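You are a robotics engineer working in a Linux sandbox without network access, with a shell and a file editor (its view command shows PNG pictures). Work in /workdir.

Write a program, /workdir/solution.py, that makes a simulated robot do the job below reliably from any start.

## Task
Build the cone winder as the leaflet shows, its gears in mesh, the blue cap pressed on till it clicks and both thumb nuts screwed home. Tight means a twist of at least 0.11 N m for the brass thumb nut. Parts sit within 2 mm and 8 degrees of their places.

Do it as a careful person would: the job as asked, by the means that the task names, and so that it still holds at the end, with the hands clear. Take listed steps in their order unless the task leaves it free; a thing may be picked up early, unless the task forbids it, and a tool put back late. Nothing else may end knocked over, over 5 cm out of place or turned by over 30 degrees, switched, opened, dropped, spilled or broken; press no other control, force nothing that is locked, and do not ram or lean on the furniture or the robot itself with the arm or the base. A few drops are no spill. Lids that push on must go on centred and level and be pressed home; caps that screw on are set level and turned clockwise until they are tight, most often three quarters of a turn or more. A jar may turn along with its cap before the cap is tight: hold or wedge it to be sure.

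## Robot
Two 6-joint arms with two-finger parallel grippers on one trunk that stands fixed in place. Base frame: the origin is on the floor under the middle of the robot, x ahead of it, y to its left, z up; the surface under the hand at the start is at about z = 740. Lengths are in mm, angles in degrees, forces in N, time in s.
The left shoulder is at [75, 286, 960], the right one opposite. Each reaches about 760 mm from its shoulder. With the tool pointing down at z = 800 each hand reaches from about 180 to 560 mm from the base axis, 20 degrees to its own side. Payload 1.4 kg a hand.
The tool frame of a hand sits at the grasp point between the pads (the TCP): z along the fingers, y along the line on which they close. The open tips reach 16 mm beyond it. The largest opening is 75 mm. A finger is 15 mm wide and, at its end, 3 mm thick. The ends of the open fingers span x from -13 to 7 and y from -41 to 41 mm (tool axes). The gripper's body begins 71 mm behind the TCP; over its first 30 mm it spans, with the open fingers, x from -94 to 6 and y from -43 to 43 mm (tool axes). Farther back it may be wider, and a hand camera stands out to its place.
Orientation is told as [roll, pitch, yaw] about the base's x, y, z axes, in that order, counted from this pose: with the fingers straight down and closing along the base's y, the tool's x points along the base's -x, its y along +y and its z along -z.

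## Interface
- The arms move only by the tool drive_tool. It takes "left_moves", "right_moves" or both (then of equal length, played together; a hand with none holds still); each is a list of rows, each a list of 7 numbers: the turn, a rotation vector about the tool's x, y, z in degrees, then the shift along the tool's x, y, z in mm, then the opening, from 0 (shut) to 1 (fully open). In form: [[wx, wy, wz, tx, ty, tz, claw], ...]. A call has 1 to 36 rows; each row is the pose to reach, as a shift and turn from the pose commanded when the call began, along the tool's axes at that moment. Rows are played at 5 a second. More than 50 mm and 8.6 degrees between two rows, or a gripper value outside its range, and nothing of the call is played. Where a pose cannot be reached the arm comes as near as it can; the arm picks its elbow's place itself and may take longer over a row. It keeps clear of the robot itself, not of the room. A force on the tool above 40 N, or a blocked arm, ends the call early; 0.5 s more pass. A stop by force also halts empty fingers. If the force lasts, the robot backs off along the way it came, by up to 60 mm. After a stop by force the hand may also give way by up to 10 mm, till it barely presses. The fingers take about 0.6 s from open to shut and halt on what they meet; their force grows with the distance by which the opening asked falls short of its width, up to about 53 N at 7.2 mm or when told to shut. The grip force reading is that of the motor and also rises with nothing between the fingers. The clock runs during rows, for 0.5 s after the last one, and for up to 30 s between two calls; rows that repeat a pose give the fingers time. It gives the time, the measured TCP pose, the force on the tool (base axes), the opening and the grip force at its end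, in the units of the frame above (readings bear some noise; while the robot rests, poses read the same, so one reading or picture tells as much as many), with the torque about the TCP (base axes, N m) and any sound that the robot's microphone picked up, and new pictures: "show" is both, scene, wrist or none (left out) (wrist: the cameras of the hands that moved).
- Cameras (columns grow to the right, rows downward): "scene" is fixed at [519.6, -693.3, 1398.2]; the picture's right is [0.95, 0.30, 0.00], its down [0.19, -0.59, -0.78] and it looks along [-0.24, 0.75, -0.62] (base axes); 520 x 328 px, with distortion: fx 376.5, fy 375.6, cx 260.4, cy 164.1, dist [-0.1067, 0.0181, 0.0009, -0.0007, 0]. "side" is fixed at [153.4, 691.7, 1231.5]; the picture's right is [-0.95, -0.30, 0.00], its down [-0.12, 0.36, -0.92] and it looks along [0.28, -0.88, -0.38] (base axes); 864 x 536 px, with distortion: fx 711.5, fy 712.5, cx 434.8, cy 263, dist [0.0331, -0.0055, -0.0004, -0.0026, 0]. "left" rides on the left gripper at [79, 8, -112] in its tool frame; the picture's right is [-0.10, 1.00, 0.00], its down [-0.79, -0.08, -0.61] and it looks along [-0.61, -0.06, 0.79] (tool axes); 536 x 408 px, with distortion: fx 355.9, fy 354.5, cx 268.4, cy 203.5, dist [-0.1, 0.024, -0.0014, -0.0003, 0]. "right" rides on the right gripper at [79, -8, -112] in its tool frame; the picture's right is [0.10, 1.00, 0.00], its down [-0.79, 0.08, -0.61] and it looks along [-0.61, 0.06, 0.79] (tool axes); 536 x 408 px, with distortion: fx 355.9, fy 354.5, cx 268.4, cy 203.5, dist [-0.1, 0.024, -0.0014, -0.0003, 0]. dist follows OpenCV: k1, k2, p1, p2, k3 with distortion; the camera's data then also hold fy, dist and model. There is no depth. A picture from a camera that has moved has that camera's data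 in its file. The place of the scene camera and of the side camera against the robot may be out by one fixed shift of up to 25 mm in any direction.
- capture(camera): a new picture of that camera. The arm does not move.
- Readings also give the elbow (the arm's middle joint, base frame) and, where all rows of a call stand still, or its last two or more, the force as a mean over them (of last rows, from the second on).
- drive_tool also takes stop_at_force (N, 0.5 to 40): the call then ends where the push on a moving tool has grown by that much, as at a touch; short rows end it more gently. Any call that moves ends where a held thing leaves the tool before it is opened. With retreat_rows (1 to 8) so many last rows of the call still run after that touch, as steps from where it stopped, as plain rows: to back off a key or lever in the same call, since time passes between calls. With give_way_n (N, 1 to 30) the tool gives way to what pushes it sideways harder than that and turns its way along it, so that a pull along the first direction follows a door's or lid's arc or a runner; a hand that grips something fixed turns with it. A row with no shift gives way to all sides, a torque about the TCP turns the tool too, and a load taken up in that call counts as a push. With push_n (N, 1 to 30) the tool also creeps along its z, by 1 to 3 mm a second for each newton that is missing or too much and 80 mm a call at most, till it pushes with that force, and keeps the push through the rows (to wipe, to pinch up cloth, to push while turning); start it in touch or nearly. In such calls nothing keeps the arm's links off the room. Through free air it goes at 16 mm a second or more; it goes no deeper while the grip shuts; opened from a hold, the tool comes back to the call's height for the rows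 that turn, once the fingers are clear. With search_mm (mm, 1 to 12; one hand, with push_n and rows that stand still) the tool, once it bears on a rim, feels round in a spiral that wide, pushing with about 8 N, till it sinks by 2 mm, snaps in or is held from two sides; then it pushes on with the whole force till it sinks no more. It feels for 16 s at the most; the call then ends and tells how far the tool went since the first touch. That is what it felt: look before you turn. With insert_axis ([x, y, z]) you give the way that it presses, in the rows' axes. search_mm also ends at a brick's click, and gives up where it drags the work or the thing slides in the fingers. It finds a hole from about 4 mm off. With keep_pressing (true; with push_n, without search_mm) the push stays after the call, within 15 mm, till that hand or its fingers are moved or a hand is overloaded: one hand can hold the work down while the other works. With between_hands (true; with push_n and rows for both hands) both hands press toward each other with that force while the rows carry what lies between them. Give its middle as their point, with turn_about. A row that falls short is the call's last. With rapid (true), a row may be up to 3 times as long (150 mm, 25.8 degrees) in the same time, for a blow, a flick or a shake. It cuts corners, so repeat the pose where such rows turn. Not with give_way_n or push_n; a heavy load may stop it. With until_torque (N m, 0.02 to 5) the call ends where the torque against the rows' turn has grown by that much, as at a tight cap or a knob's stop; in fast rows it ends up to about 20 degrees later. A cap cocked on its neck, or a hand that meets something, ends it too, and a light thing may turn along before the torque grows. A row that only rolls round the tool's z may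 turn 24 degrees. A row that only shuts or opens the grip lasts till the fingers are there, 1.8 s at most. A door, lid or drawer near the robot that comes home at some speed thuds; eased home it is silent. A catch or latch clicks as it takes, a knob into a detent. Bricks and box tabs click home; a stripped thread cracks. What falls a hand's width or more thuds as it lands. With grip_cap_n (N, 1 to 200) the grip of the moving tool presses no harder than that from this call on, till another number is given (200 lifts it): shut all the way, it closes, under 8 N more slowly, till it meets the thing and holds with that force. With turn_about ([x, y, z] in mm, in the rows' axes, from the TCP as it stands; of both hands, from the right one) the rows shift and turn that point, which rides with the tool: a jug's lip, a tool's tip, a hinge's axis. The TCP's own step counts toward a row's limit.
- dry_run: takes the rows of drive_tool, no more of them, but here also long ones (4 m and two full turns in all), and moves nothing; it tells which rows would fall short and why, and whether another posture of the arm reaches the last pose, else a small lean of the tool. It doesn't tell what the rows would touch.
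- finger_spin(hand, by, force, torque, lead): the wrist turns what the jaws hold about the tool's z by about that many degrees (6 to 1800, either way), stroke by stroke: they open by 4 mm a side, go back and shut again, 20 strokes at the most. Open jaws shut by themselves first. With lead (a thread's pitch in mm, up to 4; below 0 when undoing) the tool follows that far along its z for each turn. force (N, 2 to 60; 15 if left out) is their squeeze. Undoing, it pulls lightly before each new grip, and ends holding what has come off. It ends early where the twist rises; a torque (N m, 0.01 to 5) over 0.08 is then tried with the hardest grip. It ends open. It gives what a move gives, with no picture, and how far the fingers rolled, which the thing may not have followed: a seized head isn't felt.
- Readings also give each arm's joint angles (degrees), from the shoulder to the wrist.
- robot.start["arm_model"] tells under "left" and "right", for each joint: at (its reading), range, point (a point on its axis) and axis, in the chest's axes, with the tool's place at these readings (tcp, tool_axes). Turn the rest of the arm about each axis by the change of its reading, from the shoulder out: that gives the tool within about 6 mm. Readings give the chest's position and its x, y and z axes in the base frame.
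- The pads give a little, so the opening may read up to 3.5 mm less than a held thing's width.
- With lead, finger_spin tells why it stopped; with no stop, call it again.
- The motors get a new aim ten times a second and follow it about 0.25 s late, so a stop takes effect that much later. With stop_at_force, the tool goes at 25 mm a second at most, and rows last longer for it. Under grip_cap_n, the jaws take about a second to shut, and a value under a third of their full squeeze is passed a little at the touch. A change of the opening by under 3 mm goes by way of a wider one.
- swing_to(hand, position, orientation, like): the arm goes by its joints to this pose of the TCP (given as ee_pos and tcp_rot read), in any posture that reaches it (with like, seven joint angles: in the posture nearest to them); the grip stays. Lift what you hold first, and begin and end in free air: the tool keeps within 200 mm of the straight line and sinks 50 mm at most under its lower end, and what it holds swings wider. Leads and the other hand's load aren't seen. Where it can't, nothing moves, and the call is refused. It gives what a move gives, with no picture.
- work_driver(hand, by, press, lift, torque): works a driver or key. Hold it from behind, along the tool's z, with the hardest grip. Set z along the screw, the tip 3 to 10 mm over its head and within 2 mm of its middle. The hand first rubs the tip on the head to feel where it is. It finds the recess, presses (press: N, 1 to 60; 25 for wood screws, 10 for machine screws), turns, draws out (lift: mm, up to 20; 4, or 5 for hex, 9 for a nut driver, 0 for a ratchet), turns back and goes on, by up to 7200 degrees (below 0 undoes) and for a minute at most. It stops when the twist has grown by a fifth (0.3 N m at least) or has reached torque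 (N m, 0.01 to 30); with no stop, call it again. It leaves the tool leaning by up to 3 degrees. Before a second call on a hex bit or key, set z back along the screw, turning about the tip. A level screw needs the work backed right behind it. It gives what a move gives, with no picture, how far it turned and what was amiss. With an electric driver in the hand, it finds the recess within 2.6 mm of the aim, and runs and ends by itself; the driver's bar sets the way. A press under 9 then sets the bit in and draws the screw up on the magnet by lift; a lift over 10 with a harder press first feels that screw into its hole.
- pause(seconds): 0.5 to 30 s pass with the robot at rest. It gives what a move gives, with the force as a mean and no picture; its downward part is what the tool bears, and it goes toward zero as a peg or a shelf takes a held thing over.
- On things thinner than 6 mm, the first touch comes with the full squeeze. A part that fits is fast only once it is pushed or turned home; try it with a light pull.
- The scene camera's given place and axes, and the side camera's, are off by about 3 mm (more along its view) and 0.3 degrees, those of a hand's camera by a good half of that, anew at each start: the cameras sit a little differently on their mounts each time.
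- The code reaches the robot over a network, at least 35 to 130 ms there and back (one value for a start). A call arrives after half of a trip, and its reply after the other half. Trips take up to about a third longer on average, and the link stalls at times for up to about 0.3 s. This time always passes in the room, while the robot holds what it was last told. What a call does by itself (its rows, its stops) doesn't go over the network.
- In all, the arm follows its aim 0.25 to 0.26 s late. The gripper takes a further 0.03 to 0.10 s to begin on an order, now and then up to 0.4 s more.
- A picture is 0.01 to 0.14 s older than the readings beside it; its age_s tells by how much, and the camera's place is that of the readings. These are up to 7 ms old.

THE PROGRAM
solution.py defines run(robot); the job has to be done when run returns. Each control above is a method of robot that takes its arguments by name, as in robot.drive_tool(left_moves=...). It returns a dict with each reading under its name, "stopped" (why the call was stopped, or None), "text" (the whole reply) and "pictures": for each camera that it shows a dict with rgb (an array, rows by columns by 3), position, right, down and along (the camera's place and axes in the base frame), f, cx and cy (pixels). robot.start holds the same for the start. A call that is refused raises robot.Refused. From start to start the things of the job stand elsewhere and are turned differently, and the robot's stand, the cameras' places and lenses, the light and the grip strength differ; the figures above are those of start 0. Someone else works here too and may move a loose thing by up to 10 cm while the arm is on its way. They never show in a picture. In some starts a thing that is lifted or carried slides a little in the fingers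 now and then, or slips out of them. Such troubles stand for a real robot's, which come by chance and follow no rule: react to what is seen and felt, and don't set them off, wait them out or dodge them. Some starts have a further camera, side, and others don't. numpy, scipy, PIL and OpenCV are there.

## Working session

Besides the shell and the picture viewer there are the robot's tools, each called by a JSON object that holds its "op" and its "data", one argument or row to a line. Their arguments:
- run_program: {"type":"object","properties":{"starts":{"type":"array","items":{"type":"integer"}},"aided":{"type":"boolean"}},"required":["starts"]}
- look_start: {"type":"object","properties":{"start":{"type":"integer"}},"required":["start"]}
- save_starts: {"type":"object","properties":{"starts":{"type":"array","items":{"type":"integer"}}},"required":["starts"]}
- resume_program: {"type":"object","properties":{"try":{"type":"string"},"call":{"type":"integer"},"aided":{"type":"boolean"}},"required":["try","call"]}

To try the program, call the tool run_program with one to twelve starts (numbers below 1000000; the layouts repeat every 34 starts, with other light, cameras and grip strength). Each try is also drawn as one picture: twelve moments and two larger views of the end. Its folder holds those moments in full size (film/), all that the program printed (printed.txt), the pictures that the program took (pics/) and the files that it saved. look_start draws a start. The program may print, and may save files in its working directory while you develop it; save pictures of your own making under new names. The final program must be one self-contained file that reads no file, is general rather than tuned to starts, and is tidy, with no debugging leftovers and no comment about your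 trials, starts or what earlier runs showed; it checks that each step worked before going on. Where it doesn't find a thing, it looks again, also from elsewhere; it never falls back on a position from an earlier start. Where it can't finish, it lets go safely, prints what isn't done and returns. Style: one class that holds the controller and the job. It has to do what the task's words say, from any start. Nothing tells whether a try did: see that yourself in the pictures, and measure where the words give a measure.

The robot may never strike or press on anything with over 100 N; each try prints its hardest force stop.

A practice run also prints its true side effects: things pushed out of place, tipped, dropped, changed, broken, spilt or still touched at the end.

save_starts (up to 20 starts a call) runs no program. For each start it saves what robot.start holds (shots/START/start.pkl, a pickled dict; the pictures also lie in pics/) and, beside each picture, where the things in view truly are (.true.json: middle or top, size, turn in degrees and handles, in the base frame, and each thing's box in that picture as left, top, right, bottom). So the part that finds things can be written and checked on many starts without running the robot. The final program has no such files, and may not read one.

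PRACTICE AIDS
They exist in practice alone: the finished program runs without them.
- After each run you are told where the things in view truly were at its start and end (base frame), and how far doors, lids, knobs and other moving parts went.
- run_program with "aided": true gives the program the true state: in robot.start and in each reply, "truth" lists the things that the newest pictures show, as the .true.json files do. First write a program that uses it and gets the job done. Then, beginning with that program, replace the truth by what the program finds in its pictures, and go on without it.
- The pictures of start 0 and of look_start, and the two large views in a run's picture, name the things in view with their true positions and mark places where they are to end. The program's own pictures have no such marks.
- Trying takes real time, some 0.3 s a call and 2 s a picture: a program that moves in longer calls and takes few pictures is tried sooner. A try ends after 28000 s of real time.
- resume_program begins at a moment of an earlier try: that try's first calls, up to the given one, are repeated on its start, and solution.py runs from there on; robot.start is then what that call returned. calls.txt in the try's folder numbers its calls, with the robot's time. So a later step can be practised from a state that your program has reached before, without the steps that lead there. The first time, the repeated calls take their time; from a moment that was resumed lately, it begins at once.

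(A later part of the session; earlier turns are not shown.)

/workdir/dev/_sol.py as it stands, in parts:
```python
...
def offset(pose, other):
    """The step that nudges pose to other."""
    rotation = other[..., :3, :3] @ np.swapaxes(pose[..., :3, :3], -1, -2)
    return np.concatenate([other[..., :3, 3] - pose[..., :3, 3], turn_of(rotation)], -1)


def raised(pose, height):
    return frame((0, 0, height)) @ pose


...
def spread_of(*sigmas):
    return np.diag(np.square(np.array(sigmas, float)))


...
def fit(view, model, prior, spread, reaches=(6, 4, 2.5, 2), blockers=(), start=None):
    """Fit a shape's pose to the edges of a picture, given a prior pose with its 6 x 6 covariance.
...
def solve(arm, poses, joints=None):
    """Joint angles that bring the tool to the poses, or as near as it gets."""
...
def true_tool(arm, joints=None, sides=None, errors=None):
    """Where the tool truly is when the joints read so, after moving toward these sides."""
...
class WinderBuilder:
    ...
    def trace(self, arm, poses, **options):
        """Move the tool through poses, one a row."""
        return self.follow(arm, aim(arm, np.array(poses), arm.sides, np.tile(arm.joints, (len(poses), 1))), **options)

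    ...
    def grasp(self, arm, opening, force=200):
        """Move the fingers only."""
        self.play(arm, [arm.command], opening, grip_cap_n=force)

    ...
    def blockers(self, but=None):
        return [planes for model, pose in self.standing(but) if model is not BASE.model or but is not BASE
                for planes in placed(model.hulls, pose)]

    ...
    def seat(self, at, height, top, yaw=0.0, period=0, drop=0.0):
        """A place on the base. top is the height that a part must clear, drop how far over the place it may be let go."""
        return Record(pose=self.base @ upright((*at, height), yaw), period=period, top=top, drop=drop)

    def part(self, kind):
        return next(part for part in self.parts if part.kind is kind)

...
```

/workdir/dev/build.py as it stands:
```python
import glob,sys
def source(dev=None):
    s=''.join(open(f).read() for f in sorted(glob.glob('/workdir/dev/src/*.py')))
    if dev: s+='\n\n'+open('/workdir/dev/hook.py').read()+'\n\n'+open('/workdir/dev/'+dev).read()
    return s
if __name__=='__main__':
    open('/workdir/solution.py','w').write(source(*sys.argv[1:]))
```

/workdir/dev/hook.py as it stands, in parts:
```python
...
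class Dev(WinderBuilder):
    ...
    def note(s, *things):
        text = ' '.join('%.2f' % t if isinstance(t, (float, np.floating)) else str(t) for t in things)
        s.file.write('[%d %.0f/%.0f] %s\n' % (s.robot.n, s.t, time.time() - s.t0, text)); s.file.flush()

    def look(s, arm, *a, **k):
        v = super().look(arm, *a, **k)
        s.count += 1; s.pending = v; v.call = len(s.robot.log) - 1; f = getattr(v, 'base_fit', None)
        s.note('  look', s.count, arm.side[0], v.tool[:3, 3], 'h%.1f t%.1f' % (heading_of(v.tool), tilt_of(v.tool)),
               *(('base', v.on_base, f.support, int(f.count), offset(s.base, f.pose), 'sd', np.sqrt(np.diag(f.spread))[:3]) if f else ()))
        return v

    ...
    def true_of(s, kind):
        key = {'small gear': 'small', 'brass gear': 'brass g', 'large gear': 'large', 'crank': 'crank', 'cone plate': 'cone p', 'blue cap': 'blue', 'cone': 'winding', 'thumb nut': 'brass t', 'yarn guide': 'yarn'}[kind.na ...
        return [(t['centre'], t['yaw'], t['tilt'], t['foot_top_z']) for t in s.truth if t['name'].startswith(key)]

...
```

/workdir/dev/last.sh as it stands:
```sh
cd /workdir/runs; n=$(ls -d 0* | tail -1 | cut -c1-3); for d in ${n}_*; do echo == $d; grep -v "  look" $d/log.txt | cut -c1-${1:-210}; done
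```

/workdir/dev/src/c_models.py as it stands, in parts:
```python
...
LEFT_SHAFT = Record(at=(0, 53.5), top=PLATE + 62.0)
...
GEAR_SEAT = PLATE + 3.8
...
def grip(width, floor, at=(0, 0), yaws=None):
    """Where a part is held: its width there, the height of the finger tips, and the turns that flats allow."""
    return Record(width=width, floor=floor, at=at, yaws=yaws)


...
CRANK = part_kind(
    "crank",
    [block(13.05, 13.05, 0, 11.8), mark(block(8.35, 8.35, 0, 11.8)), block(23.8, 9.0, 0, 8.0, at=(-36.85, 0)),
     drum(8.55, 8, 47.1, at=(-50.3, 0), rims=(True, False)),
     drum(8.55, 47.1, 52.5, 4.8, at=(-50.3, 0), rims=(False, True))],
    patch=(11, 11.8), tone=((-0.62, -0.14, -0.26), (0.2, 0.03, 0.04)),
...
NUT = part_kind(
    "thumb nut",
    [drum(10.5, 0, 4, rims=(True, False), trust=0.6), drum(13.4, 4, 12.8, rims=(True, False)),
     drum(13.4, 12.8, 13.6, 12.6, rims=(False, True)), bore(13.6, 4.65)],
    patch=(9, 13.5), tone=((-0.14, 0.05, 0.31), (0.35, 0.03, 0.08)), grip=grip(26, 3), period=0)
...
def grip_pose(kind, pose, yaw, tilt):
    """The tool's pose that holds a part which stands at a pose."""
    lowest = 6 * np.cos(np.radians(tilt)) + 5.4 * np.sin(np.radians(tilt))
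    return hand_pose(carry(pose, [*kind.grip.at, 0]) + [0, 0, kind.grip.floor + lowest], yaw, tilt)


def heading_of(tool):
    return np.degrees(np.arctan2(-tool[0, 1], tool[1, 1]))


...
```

{"op": "resume_program", "data": {
  "try": "015_start0",
  "call": 252,
  "aided": true
}}

```text
start 0: the program ran to its end; ended at 627 s after 118 calls; force stops 0; side effects: none; picture: runs/016_start0/film.png
truly, at the start (base frame, mm): large gear wheel middle [471.0, 161.0, 763.0], turned -103.0 degrees; brass gear wheel middle [479.0, -189.0, 749.0], turned -75.0 degrees; small gear wheel middle [411.0, -185.0, 762.0], turned -79.0 degrees; crank handle middle [365.0, 159.0, 766.0], turned -115.0 degrees; cone plate middle [288.0, -140.0, 746.0], turned -59.0 degrees; winding cone middle [353.0, -243.0, 770.0], turned -81.0 degrees; yarn guide middle [451.0, -284.0, 787.0], turned -124.0 degrees; brass thumb nut middle [374.0, 85.0, 747.0], turned -90.0 degrees; brass thumb nut middle [275.0, 32.0, 747.0], turned -57.0 degrees; blue cap middle [246.0, 96.0, 747.0], turned -71.0 degrees; black peg middle [380.0, 265.0, 761.0], turned -90.0 degrees; black peg middle [420.0, 265.0, 761.0], turned -90.0 degrees; black peg middle [380.0, 305.0, 761.0], turned -90.0 degrees; black peg middle [460.0, 265.0, 761.0], turned -90.0 degrees; black peg middle [420.0, 305.0, 761.0], turned -90.0 degrees; black peg middle [380.0, 345.0, 761.0], turned -90.0 degrees
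truly, at the end (base frame, mm): large gear wheel middle [465.0, 26.0, 779.0], turned -90.0 degrees; brass gear wheel middle [465.0, -35.0, 765.0], turned -14.0 degrees; small gear wheel middle [465.0, -73.0, 778.0], turned -79.0 degrees; crank handle middle [465.0, 51.0, 816.0], turned -90.0 degrees; cone plate middle [465.0, -73.0, 796.0], turned -169.0 degrees; winding cone middle [465.0, -72.0, 832.0], turned -81.0 degrees; yarn guide middle [451.0, -284.0, 787.0], turned -124.0 degrees; brass thumb nut middle [389.0, 42.0, 747.0], turned -176.0 degrees; brass thumb nut middle [465.0, 26.0, 810.0], turned 17.0 degrees; blue cap middle [465.0, -35.0, 782.0], turned -102.0 degrees; black peg middle [460.0, 265.0, 761.0], turned -90.0 degrees; black peg middle [500.0, 265.0, 761.0], turned -90.0 degrees; black peg middle [420.0, 265.0, 761.0], turned -90.0 degrees; leaflet middle [705.0, -81.0, 873.0], turned -86.0 degrees; black peg middle [380.0, 265.0, 761.0], turned -90.0 degrees; red peg middle [540.0, 305.0, 761.0], turned -90.0 degrees
```

```bash
cd /workdir/dev; ./last.sh 240
```

```text
== 016_start0
[253 381/1]   lowered to 70.50 [-0.5 -0.5  0.4  0.1 -0.  -0. ] [-2.4, 1.8, 1.1] 25.50
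[254 382/3] 0.00  99  99  99  99  99  99  99  99  99  99  99  99  99   5   3   6   5   3  99  99  99  99
[254 382/3] 5.00  99  99  99   2   3   5   5   7  10   5   4   3   3   3   2   2   2   4  99  99  99  99
[254 382/3] 10.00  99  99  99   2   2   2   3   2   3   2   2   2   2   3   2   2   2   5  99  99  99  99
[254 382/3] 15.00  99  99  99   1   2   2   2   2   2   2   1   1   2   2   2   2   3  99  99  99  99  99
[254 382/3] 20.00  99  99  99   1   1   2   2   2   2   2   1   1   2   2   2   3   3  99  99  99  99  99
[254 382/3] 25.00  99  99  99   1   1   2   2   2   2   2   1   1   2   2   2   3   5  99  99  99  99  99
[254 382/3] 30.00  99  99  99   1   1   2   2   2   2   2   1   1   2   2   2   3  99  99  99  99  99  99
[254 382/3] 35.00  99  99  99   1   1   2   2   3   2   2   1   1   1   2   2   3  99  99  99  99  99  99
[254 382/3] 40.00  99  99  99   1   1   2   2  17   4   2   1   1   1   2   2   3  99  99  99  99  99  99
[254 382/3] 45.00  99  99  99   1   1   2   7  99   5   2   1   1   1   2   2   4  99  99  99  99  99  99
[256 387/9] NUT 0 0.73 [-0.4 -0.1  8.4]
[256 387/9]   open [-2.6  1.3 19.1] h41.8 F [-2.4, 2.1, 0.1] M [-0.03, 0.04, -0.04] lag [ 0.1  2.1 -1.9  0.9  0.3  0.2] 35.40 0.00 [([465.0, 26.0, 818.0], -50.0, 0, [810.0, 825.0])] [([465.0, 52.0, 815.0], -90.0, 6, [785.0, 846.0])]
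[257 388/10]   shut [-0.8  0.1 19.2] h41.8 F [-2.7, 3.6, 1.0] M [-0.07, -0.03, -0.03] lag [ 0.1  1.8 -1.5  1.   0.4  0.2] 26.40 13.10 [([465.0, 26.0, 818.0], -50.0, 0, [810.0, 825.0])] [([465.0, 52.0, 815.0], -90.0, 6, [785.0, 846.0])]
[258 393/17]   turned [-1.8  0.1 18.1] h-53.6 F [-4.5, 2.2, 0.6] M [0.01, -0.11, 0.06] lag [-0.3  1.5 -0.9 -0.2 -0.7 -0.7] 26.40 13.20 [([465.0, 26.0, 817.0], -146.0, 0, [810.0, 825.0])] [([465.0, 52.0, 815.0], -90.0, 6, [785.0, 846.0])]
[261 398/22] NUT 1 0.69 [-0.4 -0.1  8.1]
[261 398/22]   open [ 1.2  1.9 19.9] h42.0 F [-3.6, 3.4, -0.7] M [-0.05, -0.01, -0.06] lag [ 0.2  1.6 -1.   0.4  0.3  0.4] 35.50 0.10 [([465.0, 26.0, 817.0], -146.0, 0, [810.0, 825.0])] [([465.0, 52.0, 815.0], -90.0, 6, [785.0, 846.0])]
[262 400/23]   shut [ 1.   2.1 19.8] h42.3 F [-2.7, 3.5, 0.2] M [-0.03, -0.02, 0.0] lag [ 0.2  1.5 -1.   0.2  0.3  0.1] 26.10 12.70 [([465.0, 26.0, 817.0], -146.0, 0, [810.0, 825.0])] [([465.0, 52.0, 815.0], -90.0, 6, [785.0, 846.0])]
[263 404/28]   turned [-0.3 -2.  18.7] h-53.7 F [-5.9, 2.7, -1.0] M [-0.03, -0.08, 0.04] lag [-0.3  1.7 -1.2  0.7 -0.6 -0.6] 25.90 11.90 [([465.0, 26.0, 817.0], 116.0, 0, [809.0, 824.0])] [([465.0, 52.0, 815.0], -90.0, 6, [785.0, 846.0])]
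[266 410/33] NUT 2 0.69 [-0.5 -0.1  7.7]
[266 410/33]   open [ 0.2  0.9 19.6] h42.2 F [-5.3, 4.9, -1.0] M [-0.02, 0.05, -0.06] lag [ 0.2  1.5 -0.9  0.2  0.6  0.2] 34.90 0.00 [([465.0, 26.0, 817.0], 116.0, 0, [809.0, 824.0])] [([465.0, 52.0, 815.0], -90.0, 6, [785.0, 846.0])]
[267 411/35]   shut [ 0.6  1.3 19.3] h42.2 F [-3.4, 2.6, 0.7] M [-0.07, 0.01, 0.0] lag [ 0.2  1.3 -0.7  0.   0.4  0.2] 25.00 11.00 [([465.0, 26.0, 817.0], 116.0, 0, [809.0, 824.0])] [([465.0, 52.0, 815.0], -90.0, 6, [785.0, 846.0])]
[268 415/40]   turned [-0.6 -1.4 18.8] h-53.6 F [-4.0, 1.3, 0.5] M [-0.03, 0.04, 0.11] lag [-0.4  1.8 -1.4  0.8 -0.8 -0.6] 25.00 9.80 [([465.0, 26.0, 817.0], 18.0, 0, [809.0, 824.0])] [([465.0, 52.0, 815.0], -90.0, 6, [785.0, 846.0])]
[271 419/45] NUT 3 0.65 [-0.5 -0.   7.4]
[271 419/45]   open [ 0.6  0.7 19.2] h42.2 F [-1.4, 2.3, -0.5] M [-0.02, 0.0, -0.01] lag [ 0.2  2.  -1.9  1.2  0.6  0.2] 34.60 0.10 [([465.0, 26.0, 817.0], 18.0, 0, [809.0, 824.0])] [([465.0, 52.0, 815.0], -90.0, 6, [785.0, 846.0])]
[272 421/46]   shut [ 0.7  1.3 20.2] h42.2 F [-3.3, 3.7, -0.9] M [-0.12, -0.08, 0.01] lag [ 0.2  1.6 -1.   0.2  0.5  0.2] 24.70 9.20 [([465.0, 26.0, 817.0], 19.0, 0, [809.0, 824.0])] [([465.0, 52.0, 815.0], -90.0, 6, [785.0, 846.0])]
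[273 426/53]   turned [-0.7 -1.  19.7] h-53.7 F [0.2, -1.3, -0.3] M [0.12, -0.08, 0.07] lag [-0.2  1.8 -1.2  0.4 -0.3 -0.6] 24.70 9.00 [([465.0, 26.0, 816.0], -77.0, 0, [809.0, 824.0])] [([465.0, 52.0, 815.0], -90.0, 6, [785.0, 846.0])]
[276 431/58] NUT 4 0.73 [-0.5 -0.1  7.1]
[276 431/58]   open [-0.7  2.2 19.4] h41.9 F [-4.4, 3.9, -1.2] M [-0.01, -0.01, -0.02] lag [ 0.1  1.9 -1.6  0.5  0.4  0.4] 34.50 0.10 [([465.0, 26.0, 816.0], -77.0, 0, [809.0, 824.0])] [([465.0, 52.0, 815.0], -90.0, 6, [785.0, 846.0])]
[277 433/59]   shut [ 0.5  1.5 16.6] h42.1 F [-1.4, 2.1, 0.0] M [-0.03, 0.01, 0.0] lag [ 0.1  1.6 -1.7  1.1  0.3  0.1] 25.40 13.30 [([465.0, 26.0, 816.0], -77.0, 0, [809.0, 824.0])] [([465.0, 52.0, 815.0], -90.0, 6, [785.0, 846.0])]
[278 437/65]   turned [-0.3 -1.8 15.5] h-53.6 F [-1.9, 0.1, -0.3] M [0.06, -0.08, 0.06] lag [-0.3  1.5 -1.5  1.  -0.4 -0.6] 24.60 9.50 [([465.0, 26.0, 816.0], -167.0, 0, [808.0, 823.0])] [([465.0, 52.0, 815.0], -90.0, 6, [785.0, 846.0])]
[281 442/68] NUT 5 0.68 [-0.5 -0.1  6.9]
[281 442/68]   open [ 1.4  1.7 18.9] h42.2 F [-6.2, 4.9, 0.2] M [0.0, -0.03, -0.04] lag [ 0.3  1.8 -1.5  0.7  0.7  0.3] 34.30 0.00 [([465.0, 26.0, 816.0], -167.0, 0, [808.0, 823.0])] [([465.0, 52.0, 815.0], -90.0, 6, [785.0, 846.0])]
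[282 444/70]   shut [ 1.5  2.  19.1] h42.2 F [-3.0, 3.0, -0.7] M [-0.03, 0.0, 0.01] lag [ 0.3  1.8 -1.5  0.6  0.4  0.3] 25.00 11.50 [([465.0, 26.0, 816.0], -167.0, 0, [808.0, 823.0])] [([465.0, 52.0, 815.0], -90.0, 6, [785.0, 846.0])]
[283 447/74]   turned [-0.2 -2.6 18.2] h-53.6 F [-5.2, 3.8, 0.2] M [-0.04, -0.06, 0.07] lag [-0.3  1.7 -1.2  0.5 -0.6 -0.7] 24.70 10.10 [([465.0, 26.0, 816.0], 101.0, 0, [808.0, 823.0])] [([465.0, 52.0, 815.0], -90.0, 6, [785.0, 846.0])]
[286 452/78] NUT 6 0.70 [-0.5 -0.   6.5]
[286 452/78]   open [ 1.   0.1 18.8] h42.2 F [-5.1, 4.7, 0.3] M [-0.02, 0.03, -0.06] lag [ 0.2  1.4 -0.7  0.   0.6  0.2] 34.80 0.10 [([465.0, 26.0, 816.0], 101.0, 0, [808.0, 823.0])] [([465.0, 52.0, 815.0], -90.0, 6, [785.0, 846.0])]
[287 454/79]   shut [ 0.7  1.2 18.7] h42.1 F [0.1, 1.8, 0.8] M [-0.07, 0.0, -0.03] lag [ 0.2  1.5 -0.9  0.   0.3  0.3] 25.70 13.30 [([465.0, 26.0, 816.0], 101.0, 0, [808.0, 823.0])] [([465.0, 52.0, 815.0], -90.0, 6, [785.0, 846.0])]
[288 458/82]   turned [-0.3 -2.1 17.9] h-53.7 F [-4.3, 1.7, 0.3] M [0.0, -0.04, 0.06] lag [-0.2  1.5 -0.8  0.2 -0.3 -0.5] 24.30 14.60 [([465.0, 26.0, 815.0], 11.0, 0, [808.0, 823.0])] [([465.0, 52.0, 815.0], -90.0, 6, [785.0, 846.0])]
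[291 462/87] NUT 7 0.71 [-0.6 -0.   6.2]
[291 462/87]   open [ 0.3  1.5 18.5] h41.9 F [-4.5, 4.2, -0.8] M [-0.03, 0.0, -0.04] lag [ 0.3  2.1 -2.   1.   0.6  0.5] 35.50 0.00 [([465.0, 26.0, 815.0], 11.0, 0, [808.0, 823.0])] [([465.0, 52.0, 815.0], -90.0, 6, [785.0, 846.0])]
[292 464/88]   shut [ 1.3  1.7 19.3] h42.1 F [-2.1, 2.5, 0.0] M [-0.04, 0.02, 0.0] lag [ 0.2  1.8 -1.4  0.6  0.4  0.4] 25.30 10.30 [([465.0, 26.0, 815.0], 11.0, 0, [808.0, 823.0])] [([465.0, 52.0, 815.0], -90.0, 6, [785.0, 846.0])]
[293 468/92]   turned [-0.  -2.8 18.3] h-53.4 F [-5.4, 2.8, -1.0] M [-0.04, -0.14, 0.06] lag [-0.4  1.8 -1.3  0.7 -0.6 -0.8] 24.50 13.40 [([465.0, 26.0, 815.0], -78.0, 0, [807.0, 823.0])] [([465.0, 52.0, 815.0], -90.0, 6, [785.0, 846.0])]
[296 473/96] NUT 8 0.69 [-0.5 -0.   5.8]
[296 473/96]   open [ 0.5  0.7 18.3] h42.3 F [-4.9, 4.6, -0.9] M [-0.04, 0.02, -0.01] lag [ 0.2  1.4 -0.6 -0.2  0.6  0.2] 35.50 0.10 [([465.0, 26.0, 815.0], -78.0, 0, [807.0, 822.0])] [([465.0, 52.0, 815.0], -90.0, 6, [785.0, 846.0])]
[297 475/97]   shut [ 1.3  2.  18.6] h42.2 F [-0.9, 1.5, 1.5] M [-0.01, 0.0, -0.02] lag [ 0.2  1.5 -0.9  0.1  0.3  0.3] 24.90 13.30 [([465.0, 26.0, 815.0], -77.0, 0, [807.0, 823.0])] [([465.0, 52.0, 815.0], -90.0, 6, [785.0, 846.0])]
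[298 479/101]   turned [-0.2 -2.3 17.9] h-53.4 F [-4.2, 2.1, 0.8] M [-0.04, 0.0, 0.09] lag [-0.3  2.  -1.6  1.  -0.5 -0.9] 24.70 10.30 [([465.0, 26.0, 815.0], -168.0, 0, [807.0, 822.0])] [([465.0, 52.0, 815.0], -90.0, 6, [785.0, 846.0])]
[301 484/106] NUT 9 0.69 [-0.6 -0.   5.6]
[301 484/106]   open [ 0.9  0.4 17.8] h42.3 F [-2.7, 2.1, 0.4] M [-0.01, 0.02, -0.04] lag [ 0.1  1.8 -1.4  0.6  0.4 -0. ] 34.70 0.10 [([465.0, 26.0, 815.0], -168.0, 0, [807.0, 822.0])] [([465.0, 52.0, 815.0], -90.0, 6, [785.0, 846.0])]
[302 486/108]   shut [ 0.6  1.3 17.3] h42.3 F [-2.9, 3.6, 0.9] M [-0.11, -0.12, -0.03] lag [ 0.1  1.4 -0.9 -0.   0.3  0. ] 25.30 13.40 [([465.0, 26.0, 815.0], -168.0, 0, [807.0, 822.0])] [([465.0, 52.0, 815.0], -90.0, 6, [785.0, 846.0])]
[303 490/113]   turned [-0.3 -1.7 16.6] h-53.3 F [-3.0, 2.8, 0.8] M [-0.06, 0.04, 0.08] lag [-0.3  1.9 -1.8  1.1 -0.6 -1. ] 24.50 15.30 [([465.0, 26.0, 814.0], 102.0, 0, [807.0, 822.0])] [([465.0, 52.0, 815.0], -90.0, 6, [785.0, 846.0])]
[306 495/117] NUT 10 0.66 [-0.5 -0.1  5.3]
[306 495/117]   open [ 1.2  1.3 17.4] h42.2 F [-3.7, 3.5, -0.2] M [-0.04, 0.03, -0.03] lag [ 0.2  1.4 -0.7  0.1  0.6  0.3] 35.70 0.20 [([465.0, 26.0, 814.0], 102.0, 0, [807.0, 822.0])] [([465.0, 52.0, 815.0], -90.0, 6, [785.0, 846.0])]
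[307 496/118]   shut [ 1.8  1.8 18. ] h42.2 F [1.8, -0.5, 1.8] M [-0.02, -0.03, -0.01] lag [ 0.2  1.3 -0.4 -0.2  0.4  0.2] 25.10 14.50 [([465.0, 26.0, 814.0], 103.0, 0, [807.0, 822.0])] [([465.0, 52.0, 815.0], -90.0, 6, [785.0, 846.0])]
[308 501/123]   turned [-0.1 -2.4 17. ] h-53.6 F [-3.1, 1.7, -0.5] M [-0.07, 0.03, 0.09] lag [-0.4  2.  -1.7  1.3 -0.5 -0.8] 24.70 12.60 [([465.0, 26.0, 814.0], 10.0, 0, [807.0, 822.0])] [([465.0, 52.0, 815.0], -90.0, 6, [785.0, 846.0])]
[311 505/127] NUT 11 0.69 [-0.5 -0.1  4.9]
[311 505/127]   open [ 0.5  0.6 16.8] h41.9 F [-3.1, 2.8, -0.1] M [-0.04, 0.03, 0.0] lag [ 0.   1.6 -1.1  0.4  0.3  0.4] 34.70 0.00 [([465.0, 26.0, 814.0], 10.0, 0, [807.0, 822.0])] [([465.0, 52.0, 815.0], -90.0, 6, [785.0, 846.0])]
[312 507/128]   shut [ 0.4  1.2 17.3] h42.1 F [0.2, 0.0, 1.3] M [-0.03, 0.0, -0.01] lag [ 0.1  1.4 -0.7 -0.1  0.3  0.2] 25.70 13.30 [([465.0, 26.0, 814.0], 10.0, 0, [807.0, 822.0])] [([465.0, 52.0, 815.0], -90.0, 6, [785.0, 846.0])]
[313 511/134]   turned [-0.5 -1.6 16.5] h-53.3 F [-2.2, 0.5, -0.1] M [-0.02, -0.03, 0.06] lag [-0.3  1.6 -1.1  0.5 -0.6 -0.9] 24.20 14.40 [([465.0, 26.0, 814.0], -78.0, 0, [806.0, 821.0])] [([465.0, 52.0, 815.0], -90.0, 6, [785.0, 846.0])]
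[316 515/138] NUT 12 0.67 [-0.5 -0.   4.5]
[316 515/138]   open [ 1.8  1.1 16.6] h42.5 F [-5.6, 5.0, 0.4] M [0.02, -0.03, -0.08] lag [ 0.2  1.3 -0.6  0.1  0.5  0. ] 35.70 0.00 [([465.0, 26.0, 814.0], -78.0, 0, [806.0, 821.0])] [([465.0, 52.0, 815.0], -90.0, 6, [785.0, 846.0])]
[317 517/140]   shut [ 1.3  1.9 16.7] h42.4 F [-1.5, 1.3, 0.7] M [-0.05, 0.0, 0.0] lag [ 0.2  1.3 -0.7  0.   0.4  0.2] 25.50 9.60 [([465.0, 26.0, 814.0], -78.0, 0, [806.0, 821.0])] [([465.0, 52.0, 815.0], -90.0, 6, [785.0, 846.0])]
[318 522/144]   turned [-0.2 -2.6 15.8] h-53.6 F [-4.5, 2.5, -0.8] M [-0.14, 0.08, 0.08] lag [-0.4  1.9 -1.8  1.4 -0.4 -0.7] 24.70 12.50 [([465.0, 26.0, 813.0], -169.0, 0, [806.0, 821.0])] [([465.0, 52.0, 815.0], -90.0, 6, [785.0, 846.0])]
[321 526/148] NUT 13 0.67 [-0.5  0.   4.2]
[321 526/148]   open [ 0.2  1.  16.4] h41.9 F [-3.0, 3.6, -0.2] M [-0.01, -0.02, -0.01] lag [ 0.2  1.8 -1.6  0.8  0.7  0.5] 34.40 0.00 [([465.0, 26.0, 813.0], -169.0, 0, [806.0, 821.0])] [([465.0, 52.0, 815.0], -90.0, 6, [785.0, 846.0])]
[322 528/149]   shut [ 0.9  1.7 16.1] h42.2 F [-3.2, 4.2, -0.7] M [-0.11, -0.1, -0.05] lag [ 0.2  1.5 -1.1  0.4  0.4  0.2] 25.60 13.40 [([465.0, 26.0, 813.0], -169.0, 0, [806.0, 821.0])] [([465.0, 52.0, 815.0], -90.0, 6, [785.0, 846.0])]
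[323 532/153]   turned [-0.2 -2.6 15.3] h-53.5 F [-5.4, 2.8, 0.0] M [-0.04, -0.04, 0.07] lag [-0.4  1.7 -1.4  1.  -0.5 -0.7] 24.80 9.20 [([465.0, 26.0, 813.0], 102.0, 0, [806.0, 821.0])] [([465.0, 52.0, 815.0], -90.0, 6, [785.0, 846.0])]
[326 536/158] NUT 14 0.64 [-0.6 -0.1  4. ]
[326 536/158]   open [ 1.2  1.  16.5] h42.4 F [-3.8, 4.2, -0.6] M [-0.01, 0.05, -0.02] lag [ 0.2  1.3 -0.5 -0.1  0.6  0.1] 34.90 0.00 [([465.0, 26.0, 813.0], 102.0, 0, [806.0, 821.0])] [([465.0, 52.0, 815.0], -90.0, 6, [785.0, 846.0])]
[327 538/159]   shut [ 1.9  1.9 16.6] h42.3 F [0.8, 0.0, 0.9] M [-0.05, 0.04, 0.01] lag [ 0.2  1.2 -0.3 -0.2  0.3  0.2] 25.00 12.00 [([465.0, 26.0, 813.0], 102.0, 0, [806.0, 821.0])] [([465.0, 52.0, 815.0], -90.0, 6, [785.0, 846.0])]
[328 542/164]   turned [-0.2 -3.1 15.9] h-53.4 F [-2.4, 1.1, 1.1] M [-0.07, 0.04, 0.08] lag [-0.4  1.9 -1.6  1.3 -0.6 -1. ] 24.70 9.20 [([465.0, 26.0, 813.0], 11.0, 0, [805.0, 820.0])] [([465.0, 52.0, 815.0], -90.0, 6, [785.0, 846.0])]
[331 546/169] NUT 15 0.65 [-0.5 -0.1  3.7]
[331 546/169]   open [ 1.1  1.1 15.6] h42.2 F [-0.2, 0.4, -0.5] M [-0.01, -0.02, -0.05] lag [ 0.1  1.6 -1.2  0.7  0.3  0.2] 34.60 0.10 [([465.0, 26.0, 813.0], 11.0, 0, [805.0, 820.0])] [([465.0, 52.0, 815.0], -90.0, 6, [785.0, 846.0])]
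[332 548/171]   shut [ 0.9  1.6 15.7] h42.1 F [-0.5, 1.8, 0.1] M [-0.11, -0.07, -0.04] lag [ 0.1  1.5 -1.   0.4  0.3  0.3] 25.60 13.50 [([465.0, 26.0, 813.0], 11.0, 0, [805.0, 820.0])] [([465.0, 52.0, 815.0], -90.0, 6, [785.0, 846.0])]
[333 552/175]   turned [-0.3 -2.4 14.9] h-53.3 F [-0.7, 1.2, -0.4] M [-0.03, -0.05, 0.07] lag [-0.3  1.5 -1.   0.7 -0.5 -1. ] 24.50 15.20 [([465.0, 26.0, 812.0], -78.0, 0, [805.0, 820.0])] [([465.0, 52.0, 815.0], -90.0, 6, [785.0, 846.0])]
[336 557/179] NUT 16 0.69 [-0.5 -0.2  3.4]
[336 557/179]   open [ 0.2  1.4 16.1] h42.2 F [-0.6, 1.4, 0.0] M [-0.05, 0.07, -0.01] lag [ 0.1  1.4 -0.8  0.1  0.4  0.1] 35.30 0.20 [([465.0, 26.0, 812.0], -78.0, 0, [805.0, 820.0])] [([465.0, 52.0, 815.0], -90.0, 6, [785.0, 846.0])]
[337 559/181]   shut [ 1.1  2.  15.8] h42.3 F [-0.1, 0.8, 1.2] M [-0.08, 0.0, 0.0] lag [ 0.2  1.4 -0.7  0.1  0.3  0.2] 25.30 9.60 [([465.0, 26.0, 812.0], -78.0, 0, [805.0, 820.0])] [([465.0, 52.0, 815.0], -90.0, 6, [785.0, 846.0])]
[338 565/187]   turned [ 0.  -2.  15.2] h-53.5 F [-3.7, 0.6, 0.7] M [0.01, -0.06, 0.09] lag [-0.2  2.  -1.7  1.3 -0.2 -0.7] 24.50 13.00 [([465.0, 26.0, 812.0], -169.0, 0, [805.0, 820.0])] [([465.0, 52.0, 815.0], -90.0, 6, [785.0, 846.0])]
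[341 569/192] NUT 17 0.63 [-0.5 -0.1  3. ]
[341 569/192]   open [ 1.1  2.  14.5] h42.0 F [-3.2, 3.2, -0.2] M [-0.03, 0.02, -0.04] lag [ 0.3  2.1 -2.3  1.5  0.5  0.5] 34.90 0.10 [([465.0, 26.0, 812.0], -169.0, 0, [805.0, 820.0])] [([465.0, 52.0, 815.0], -90.0, 6, [785.0, 846.0])]
[342 571/193]   shut [ 1.5  2.2 14.4] h42.4 F [-1.5, 2.1, 1.2] M [-0.06, 0.03, -0.04] lag [ 0.2  1.3 -0.7  0.   0.4  0.2] 25.40 11.90 [([465.0, 26.0, 812.0], -168.0, 0, [805.0, 820.0])] [([465.0, 52.0, 815.0], -90.0, 6, [785.0, 846.0])]
[343 575/198]   turned [ 0.2 -2.8 13.7] h-53.5 F [-2.8, 0.8, 2.2] M [0.04, 0.0, 0.06] lag [-0.3  1.8 -1.6  1.4 -0.4 -0.7] 24.60 14.60 [([465.0, 26.0, 812.0], 101.0, 0, [804.0, 819.0])] [([465.0, 52.0, 815.0], -90.0, 6, [785.0, 846.0])]
[346 579/203] NUT 18 0.65 [-0.5 -0.   2.7]
[346 579/203]   open [-0.4  1.3 14.8] h42.1 F [-4.3, 3.7, -0.2] M [-0.06, 0.02, -0.06] lag [ 0.2  2.1 -2.1  1.1  0.8  0.5] 35.30 0.10 [([465.0, 26.0, 812.0], 101.0, 0, [804.0, 819.0])] [([465.0, 52.0, 815.0], -90.0, 6, [785.0, 845.0])]
[347 581/205]   shut [ 0.6  1.6 14.1] h42.4 F [-3.2, 2.7, 0.0] M [-0.09, 0.01, -0.03] lag [ 0.2  1.5 -1.1  0.4  0.3  0.1] 25.50 14.00 [([465.0, 26.0, 812.0], 101.0, 0, [804.0, 819.0])] [([465.0, 52.0, 815.0], -90.0, 6, [785.0, 845.0])]
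[348 584/210]   turned [-0.5 -2.2 13.4] h-53.2 F [0.0, 0.9, 0.2] M [-0.01, -0.06, 0.08] lag [-0.4  1.5 -1.   0.5 -0.7 -1. ] 24.60 9.30 [([465.0, 26.0, 812.0], 13.0, 0, [804.0, 819.0])] [([464.0, 52.0, 815.0], -90.0, 6, [785.0, 846.0])]
[351 589/215] NUT 19 0.65 [-0.5 -0.   2.4]
[351 589/215]   open [ 0.7  1.  14.4] h42.2 F [-3.4, 3.9, 0.0] M [-0.04, 0.03, -0.06] lag [ 0.1  1.8 -1.6  0.7  0.4  0.3] 34.70 0.00 [([465.0, 26.0, 812.0], 13.0, 0, [804.0, 819.0])] [([464.0, 52.0, 815.0], -90.0, 6, [785.0, 846.0])]
[352 590/216]   shut [ 0.7  1.5 14.1] h42.5 F [-3.0, 4.5, 0.6] M [-0.14, -0.11, -0.01] lag [ 0.2  1.3 -0.7 -0.1  0.4  0. ] 25.40 13.90 [([465.0, 26.0, 812.0], 13.0, 0, [804.0, 819.0])] [([464.0, 52.0, 815.0], -90.0, 6, [785.0, 846.0])]
[353 595/223]   turned [-0.3 -1.7 13.6] h-53.4 F [-0.1, -0.1, -0.4] M [0.05, -0.06, 0.1] lag [-0.3  1.6 -1.1  0.5 -0.6 -0.7] 24.50 9.40 [([465.0, 26.0, 811.0], -77.0, 0, [804.0, 819.0])] [([464.0, 52.0, 815.0], -90.0, 5, [786.0, 845.0])]
[356 599/229] NUT 20 0.69 [-0.5 -0.1  2.2]
[356 599/229]   open [ 0.6  2.  14.7] h42.0 F [-3.3, 3.3, -0.9] M [-0.01, 0.03, -0.07] lag [ 0.2  1.8 -1.4  0.4  0.4  0.5] 34.60 0.10 [([465.0, 26.0, 811.0], -77.0, 0, [804.0, 819.0])] [([464.0, 52.0, 815.0], -90.0, 5, [786.0, 845.0])]
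[357 601/230]   shut [ 1.1  1.7 14.2] h42.4 F [-3.2, 3.6, -0.3] M [-0.04, -0.04, -0.02] lag [ 0.2  1.5 -0.9  0.2  0.4  0.2] 25.20 12.20 [([465.0, 26.0, 811.0], -77.0, 0, [804.0, 819.0])] [([465.0, 52.0, 815.0], -90.0, 5, [786.0, 845.0])]
[358 605/236]   turned [-0.5 -2.5 13.2] h-53.5 F [-3.9, 1.6, 0.2] M [-0.07, 0.0, 0.1] lag [-0.4  2.1 -2.   1.4 -0.6 -0.7] 24.70 9.40 [([465.0, 26.0, 811.0], -168.0, 0, [803.0, 818.0])] [([465.0, 52.0, 816.0], -90.0, 4, [787.0, 845.0])]
[361 609/240] NUT 21 0.70 [-0.5 -0.1  1.8]
[361 609/240]   open [ 1.2  0.  14. ] h42.2 F [-5.6, 4.4, -0.6] M [-0.01, -0.02, -0.06] lag [ 0.2  1.4 -0.7  0.2  0.6  0.4] 34.90 0.10 [([465.0, 26.0, 811.0], -168.0, 0, [803.0, 818.0])] [([465.0, 52.0, 816.0], -90.0, 4, [787.0, 845.0])]
[362 611/242]   shut [ 0.7  1.5 14.2] h42.5 F [-0.3, 2.3, -0.2] M [-0.03, 0.01, -0.05] lag [ 0.2  1.6 -1.1  0.2  0.3  0.1] 25.30 12.60 [([465.0, 26.0, 811.0], -168.0, 0, [803.0, 818.0])] [([465.0, 52.0, 816.0], -90.0, 4, [787.0, 845.0])]
[363 615/247]   turned [-0.1 -2.3 13.4] h-53.2 F [-3.1, 2.2, 1.6] M [-0.01, -0.06, 0.02] lag [-0.3  1.8 -1.5  1.  -0.5 -1. ] 24.70 15.30 [([465.0, 26.0, 811.0], 102.0, 0, [803.0, 818.0])] [([465.0, 51.0, 816.0], -91.0, 3, [787.0, 844.0])]
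[366 620/252] NUT 22 0.66 [-0.5 -0.   1.4]
[366 620/252]   open [ 0.4  0.3 13.7] h42.2 F [-5.4, 3.5, 0.1] M [-0.05, 0.04, -0.07] lag [ 0.1  1.5 -0.9  0.2  0.6  0.3] 35.30 0.10 [([465.0, 26.0, 811.0], 102.0, 0, [803.0, 818.0])] [([464.0, 51.0, 816.0], -88.0, 3, [787.0, 844.0])]
[367 621/254]   shut [ 0.6  1.2 13.7] h42.4 F [-3.2, 2.6, -0.7] M [-0.1, -0.09, -0.03] lag [ 0.1  1.2 -0.4 -0.3  0.4  0. ] 25.70 10.90 [([465.0, 26.0, 811.0], 102.0, 0, [803.0, 818.0])] [([464.0, 51.0, 816.0], -88.0, 3, [787.0, 844.0])]
[368 626/261]   ROBOT ['stopped in row 14 (left hand): the torque grew by the amount asked; the commanded pose is now the measured one']
[368 626/261]   turned [-0.5 -2.  13.2] h-50.1 F [0.8, -1.0, 0.2] M [0.03, 0.07, -0.21] lag [0. 0. 0. 0. 0. 0.] 24.40 12.70 [([465.0, 26.0, 810.0], 17.0, 0, [803.0, 818.0])] [([465.0, 51.0, 816.0], -90.0, 2, [788.0, 844.0])]
[370 627/264] end [ 1.1 -1.6 12.7] h-50.0 F [1.4, -0.8, 0.9] M [0.03, 0.02, 0.0] lag [-0.  -0.   0.   0.1  0.1 -0.4] 35.60 0.20 [([465.0, 26.0, 810.0], 17.0, 0, [803.0, 818.0])] [([465.0, 51.0, 816.0], -90.0, 2, [788.0, 844.0])]
[370 627/264] CHECKPOINT tight
```

```bash
cd /workdir/dev; cat > x10.py <<'EOF'
RESUME = ('016_start0', 'tight')
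def experiment(w):
    arm = w.arms[1]; part = w.parts[9]; seat = w.seat(LEFT_SHAFT.at, GEAR_SEAT + 46.2, LEFT_SHAFT.top)
    NUT.grip.floor = 4.5
    def state(tag):
        t = true_tool(arm); n = [t for t in w.true_of(NUT) if t[0][2] > 760][0]; c = w.true_of(CRANK)[0]
        w.note(tag, 'h%.1f' % heading_of(t), 'Mz', w.reply[arm.side + '_moment'][2], 'lag6 %.1f' % (solve(arm, arm.command, arm.joints) - arm.joints)[5], arm.gap, w.reply[arm.side + '_grip_force'], 'nut', n[1], n[3][0], 'crank', c[1], c[2])
    tilt = 10
    def swing(a, b, z0, z1, opening=None, **o):
        n = int(abs(a - b) / 7.5) + 1
        return w.trace(arm, [grip_pose(NUT, raised(part.pose, z), h, tilt) for h, z in zip(np.linspace(a, b, n + 1)[1:], np.linspace(z0, z1, n + 1)[1:])], opening=opening, **o)
    for cap in (15, 25, 200):
        swing(heading_of(true_tool(arm)), 40, 0, 0)
        v = w.look(arm); f = fit(v, NUT.model, part.pose, spread_of(.5, .5, 1.5, .3, .3, 1), (4, 3, 2), w.blockers(part))
        w.note('NUT', cap, f.support, offset(seat.pose, f.pose)[:3]); state('  open')
        w.grasp(arm, 0, cap); state('  shut')
        for h in range(35, -26, -5):
            swing(h + 5, h, 0, 0, touching=True); r = w.reply; w.robot.capture(camera='left'); state('  turn %d' % h)
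        w.grasp(arm, 35)
    w.look(arm); state('end')
EOF
python build.py x10.py
```

```text
(no output)
```

{"op": "resume_program", "data": {
  "try": "016_start0",
  "call": 370,
  "aided": true
}}

```text
start 0: the program ran to its end; ended at 682 s after 91 calls; force stops 0; side effects: none; picture: runs/017_start0/film.png
truly, at the start (base frame, mm): large gear wheel middle [471.0, 161.0, 763.0], turned -103.0 degrees; brass gear wheel middle [479.0, -189.0, 749.0], turned -75.0 degrees; small gear wheel middle [411.0, -185.0, 762.0], turned -79.0 degrees; crank handle middle [365.0, 159.0, 766.0], turned -115.0 degrees; cone plate middle [288.0, -140.0, 746.0], turned -59.0 degrees; winding cone middle [353.0, -243.0, 770.0], turned -81.0 degrees; yarn guide middle [451.0, -284.0, 787.0], turned -124.0 degrees; brass thumb nut middle [374.0, 85.0, 747.0], turned -90.0 degrees; brass thumb nut middle [275.0, 32.0, 747.0], turned -57.0 degrees; blue cap middle [246.0, 96.0, 747.0], turned -71.0 degrees; black peg middle [380.0, 265.0, 761.0], turned -90.0 degrees; black peg middle [420.0, 265.0, 761.0], turned -90.0 degrees; black peg middle [380.0, 305.0, 761.0], turned -90.0 degrees; black peg middle [460.0, 265.0, 761.0], turned -90.0 degrees; black peg middle [420.0, 305.0, 761.0], turned -90.0 degrees; black peg middle [380.0, 345.0, 761.0], turned -90.0 degrees
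truly, at the end (base frame, mm): large gear wheel middle [465.0, 26.0, 779.0], turned -90.0 degrees; brass gear wheel middle [465.0, -35.0, 765.0], turned -14.0 degrees; small gear wheel middle [465.0, -73.0, 778.0], turned -79.0 degrees; crank handle middle [465.0, 51.0, 816.0], turned -91.0 degrees; cone plate middle [465.0, -73.0, 796.0], turned -169.0 degrees; winding cone middle [465.0, -72.0, 832.0], turned -81.0 degrees; yarn guide middle [451.0, -284.0, 787.0], turned -124.0 degrees; brass thumb nut middle [389.0, 42.0, 747.0], turned -176.0 degrees; brass thumb nut middle [465.0, 26.0, 810.0], turned 9.0 degrees; blue cap middle [465.0, -35.0, 782.0], turned -102.0 degrees; black peg middle [460.0, 265.0, 761.0], turned -90.0 degrees; leaflet middle [705.0, -81.0, 873.0], turned -86.0 degrees; black peg middle [500.0, 265.0, 761.0], turned -90.0 degrees; black peg middle [420.0, 265.0, 761.0], turned -90.0 degrees; black peg middle [380.0, 265.0, 761.0], turned -90.0 degrees; black peg middle [420.0, 305.0, 761.0], turned -90.0 degrees
```

```bash
cd /workdir/dev; ./last.sh 240
```

```text
== 017_start0
[372 630/4] NUT 15 0.68 [-0.3 -0.1  1.5]
[372 630/4]   open h40.4 Mz -0.05 lag6 -0.1 35.50 0.10 nut 17.00 803.00 crank -90.00 2
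[373 632/7]   shut h40.9 Mz -0.07 lag6 -0.7 24.60 14.80 nut 17.00 803.00 crank -90.00 2
[375 633/10]   turn 35 h36.9 Mz 0.21 lag6 -2.3 24.60 14.80 nut 15.00 803.00 crank -90.00 2
[377 634/13]   turn 30 h31.8 Mz 0.25 lag6 -2.3 24.60 14.90 nut 10.00 803.00 crank -90.00 2
[379 634/15]   turn 25 h27.3 Mz 0.34 lag6 -2.7 25.30 17.20 nut 9.00 803.00 crank -90.00 2
[381 636/17]   turn 20 h22.1 Mz 0.29 lag6 -2.4 25.60 15.50 nut 9.00 803.00 crank -90.00 2
[383 637/20]   turn 15 h17.5 Mz 0.25 lag6 -2.8 25.80 17.60 nut 9.00 803.00 crank -90.00 2
[385 638/23]   turn 10 h11.9 Mz 0.21 lag6 -2.3 26.10 15.90 nut 9.00 803.00 crank -90.00 2
[387 639/26]   turn 5 h6.9 Mz 0.19 lag6 -2.3 26.10 16.40 nut 9.00 803.00 crank -90.00 2
[389 640/28]   turn 0 h1.6 Mz 0.11 lag6 -2.0 26.20 15.60 nut 9.00 803.00 crank -90.00 2
[391 641/31]   turn -5 h-4.0 Mz 0.07 lag6 -1.4 25.60 12.60 nut 9.00 803.00 crank -90.00 2
[393 642/34]   turn -10 h-9.0 Mz 0.02 lag6 -1.4 24.50 13.20 nut 9.00 803.00 crank -90.00 2
[395 644/37]   turn -15 h-13.4 Mz 0.18 lag6 -2.0 24.60 11.90 nut 9.00 803.00 crank -90.00 2
[397 644/39]   turn -20 h-17.6 Mz 0.28 lag6 -2.7 24.60 12.90 nut 9.00 803.00 crank -90.00 2
[399 645/42]   turn -25 h-22.5 Mz 0.29 lag6 -2.8 24.90 15.70 nut 9.00 803.00 crank -90.00 2
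[402 649/46] NUT 25 0.66 [-0.2 -0.1  1.2]
[402 649/46]   open h40.0 Mz 0.00 lag6 -0.3 35.20 0.00 nut 9.00 803.00 crank -90.00 2
[403 651/48]   shut h40.2 Mz -0.01 lag6 -0.5 25.30 26.30 nut 9.00 803.00 crank -90.00 2
[405 652/50]   turn 35 h35.5 Mz -0.03 lag6 -1.3 25.00 23.50 nut 9.00 803.00 crank -90.00 2
[407 653/53]   turn 30 h31.7 Mz 0.24 lag6 -2.6 24.50 21.90 nut 9.00 803.00 crank -90.00 2
[409 654/55]   turn 25 h27.6 Mz 0.40 lag6 -3.5 25.00 23.30 nut 9.00 803.00 crank -90.00 2
[411 655/58]   turn 20 h22.6 Mz 0.43 lag6 -3.3 25.60 26.50 nut 9.00 803.00 crank -90.00 2
[413 656/60]   turn 15 h17.6 Mz 0.35 lag6 -3.3 25.80 27.50 nut 9.00 803.00 crank -90.00 2
[415 657/64]   turn 10 h12.4 Mz 0.31 lag6 -3.0 25.60 26.00 nut 9.00 803.00 crank -90.00 2
[417 658/66]   turn 5 h7.2 Mz 0.23 lag6 -2.7 25.60 26.20 nut 9.00 803.00 crank -90.00 2
[419 659/69]   turn 0 h1.5 Mz 0.18 lag6 -2.0 25.80 25.10 nut 9.00 803.00 crank -90.00 2
[421 660/71]   turn -5 h-4.4 Mz 0.05 lag6 -1.1 25.30 22.00 nut 9.00 803.00 crank -90.00 2
[423 661/74]   turn -10 h-8.8 Mz 0.07 lag6 -1.7 24.40 24.40 nut 9.00 803.00 crank -90.00 2
[425 662/77]   turn -15 h-12.9 Mz 0.26 lag6 -2.7 24.30 22.80 nut 9.00 803.00 crank -90.00 2
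[427 663/79]   turn -20 h-17.1 Mz 0.40 lag6 -3.4 24.40 24.40 nut 9.00 803.00 crank -90.00 2
[429 664/82]   turn -25 h-22.1 Mz 0.39 lag6 -3.4 24.70 26.10 nut 9.00 803.00 crank -90.00 2
[432 668/86] NUT 200 0.67 [-0.4 -0.2  1.5]
[432 668/86]   open h39.5 Mz 0.00 lag6 0.1 34.70 0.20 nut 9.00 803.00 crank -90.00 2
[433 669/88]   shut h39.8 Mz -0.08 lag6 -0.2 25.00 53.20 nut 9.00 803.00 crank -90.00 2
[435 670/90]   turn 35 h35.6 Mz 0.03 lag6 -1.2 24.50 53.10 nut 9.00 803.00 crank -90.00 2
[437 671/92]   turn 30 h32.3 Mz 0.29 lag6 -3.0 24.50 52.80 nut 9.00 803.00 crank -90.00 2
[439 672/95]   turn 25 h29.6 Mz 0.70 lag6 -5.3 24.50 53.40 nut 9.00 803.00 crank -90.00 2
[441 672/98]   turn 20 h25.7 Mz 0.88 lag6 -6.3 24.60 53.00 nut 9.00 803.00 crank -90.00 2
[443 673/101]   turn 15 h20.5 Mz 0.89 lag6 -6.1 25.30 53.50 nut 9.00 803.00 crank -90.00 2
[445 674/104]   turn 10 h15.1 Mz 0.81 lag6 -5.5 25.90 53.30 nut 9.00 803.00 crank -90.00 2
[447 675/107]   turn 5 h9.9 Mz 0.66 lag6 -5.3 25.90 52.50 nut 9.00 803.00 crank -90.00 2
[449 676/109]   turn 0 h3.6 Mz 0.50 lag6 -4.0 25.90 53.10 nut 9.00 803.00 crank -90.00 2
[451 677/112]   turn -5 h-2.3 Mz 0.29 lag6 -3.3 25.30 53.20 nut 9.00 803.00 crank -90.00 2
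[453 678/115]   turn -10 h-8.0 Mz 0.17 lag6 -2.5 24.40 52.80 nut 9.00 803.00 crank -90.00 2
[455 679/118]   turn -15 h-12.3 Mz 0.42 lag6 -3.1 23.90 52.90 nut 9.00 803.00 crank -91.00 2
[457 680/121]   turn -20 h-15.1 Mz 0.82 lag6 -5.3 23.90 53.30 nut 9.00 803.00 crank -91.00 2
[459 681/124]   turn -25 h-18.4 Mz 0.96 lag6 -6.9 24.30 52.80 nut 9.00 803.00 crank -91.00 2
[461 682/127] end h-24.1 Mz 0.02 lag6 -1.4 35.30 0.10 nut 9.00 803.00 crank -91.00 2
```

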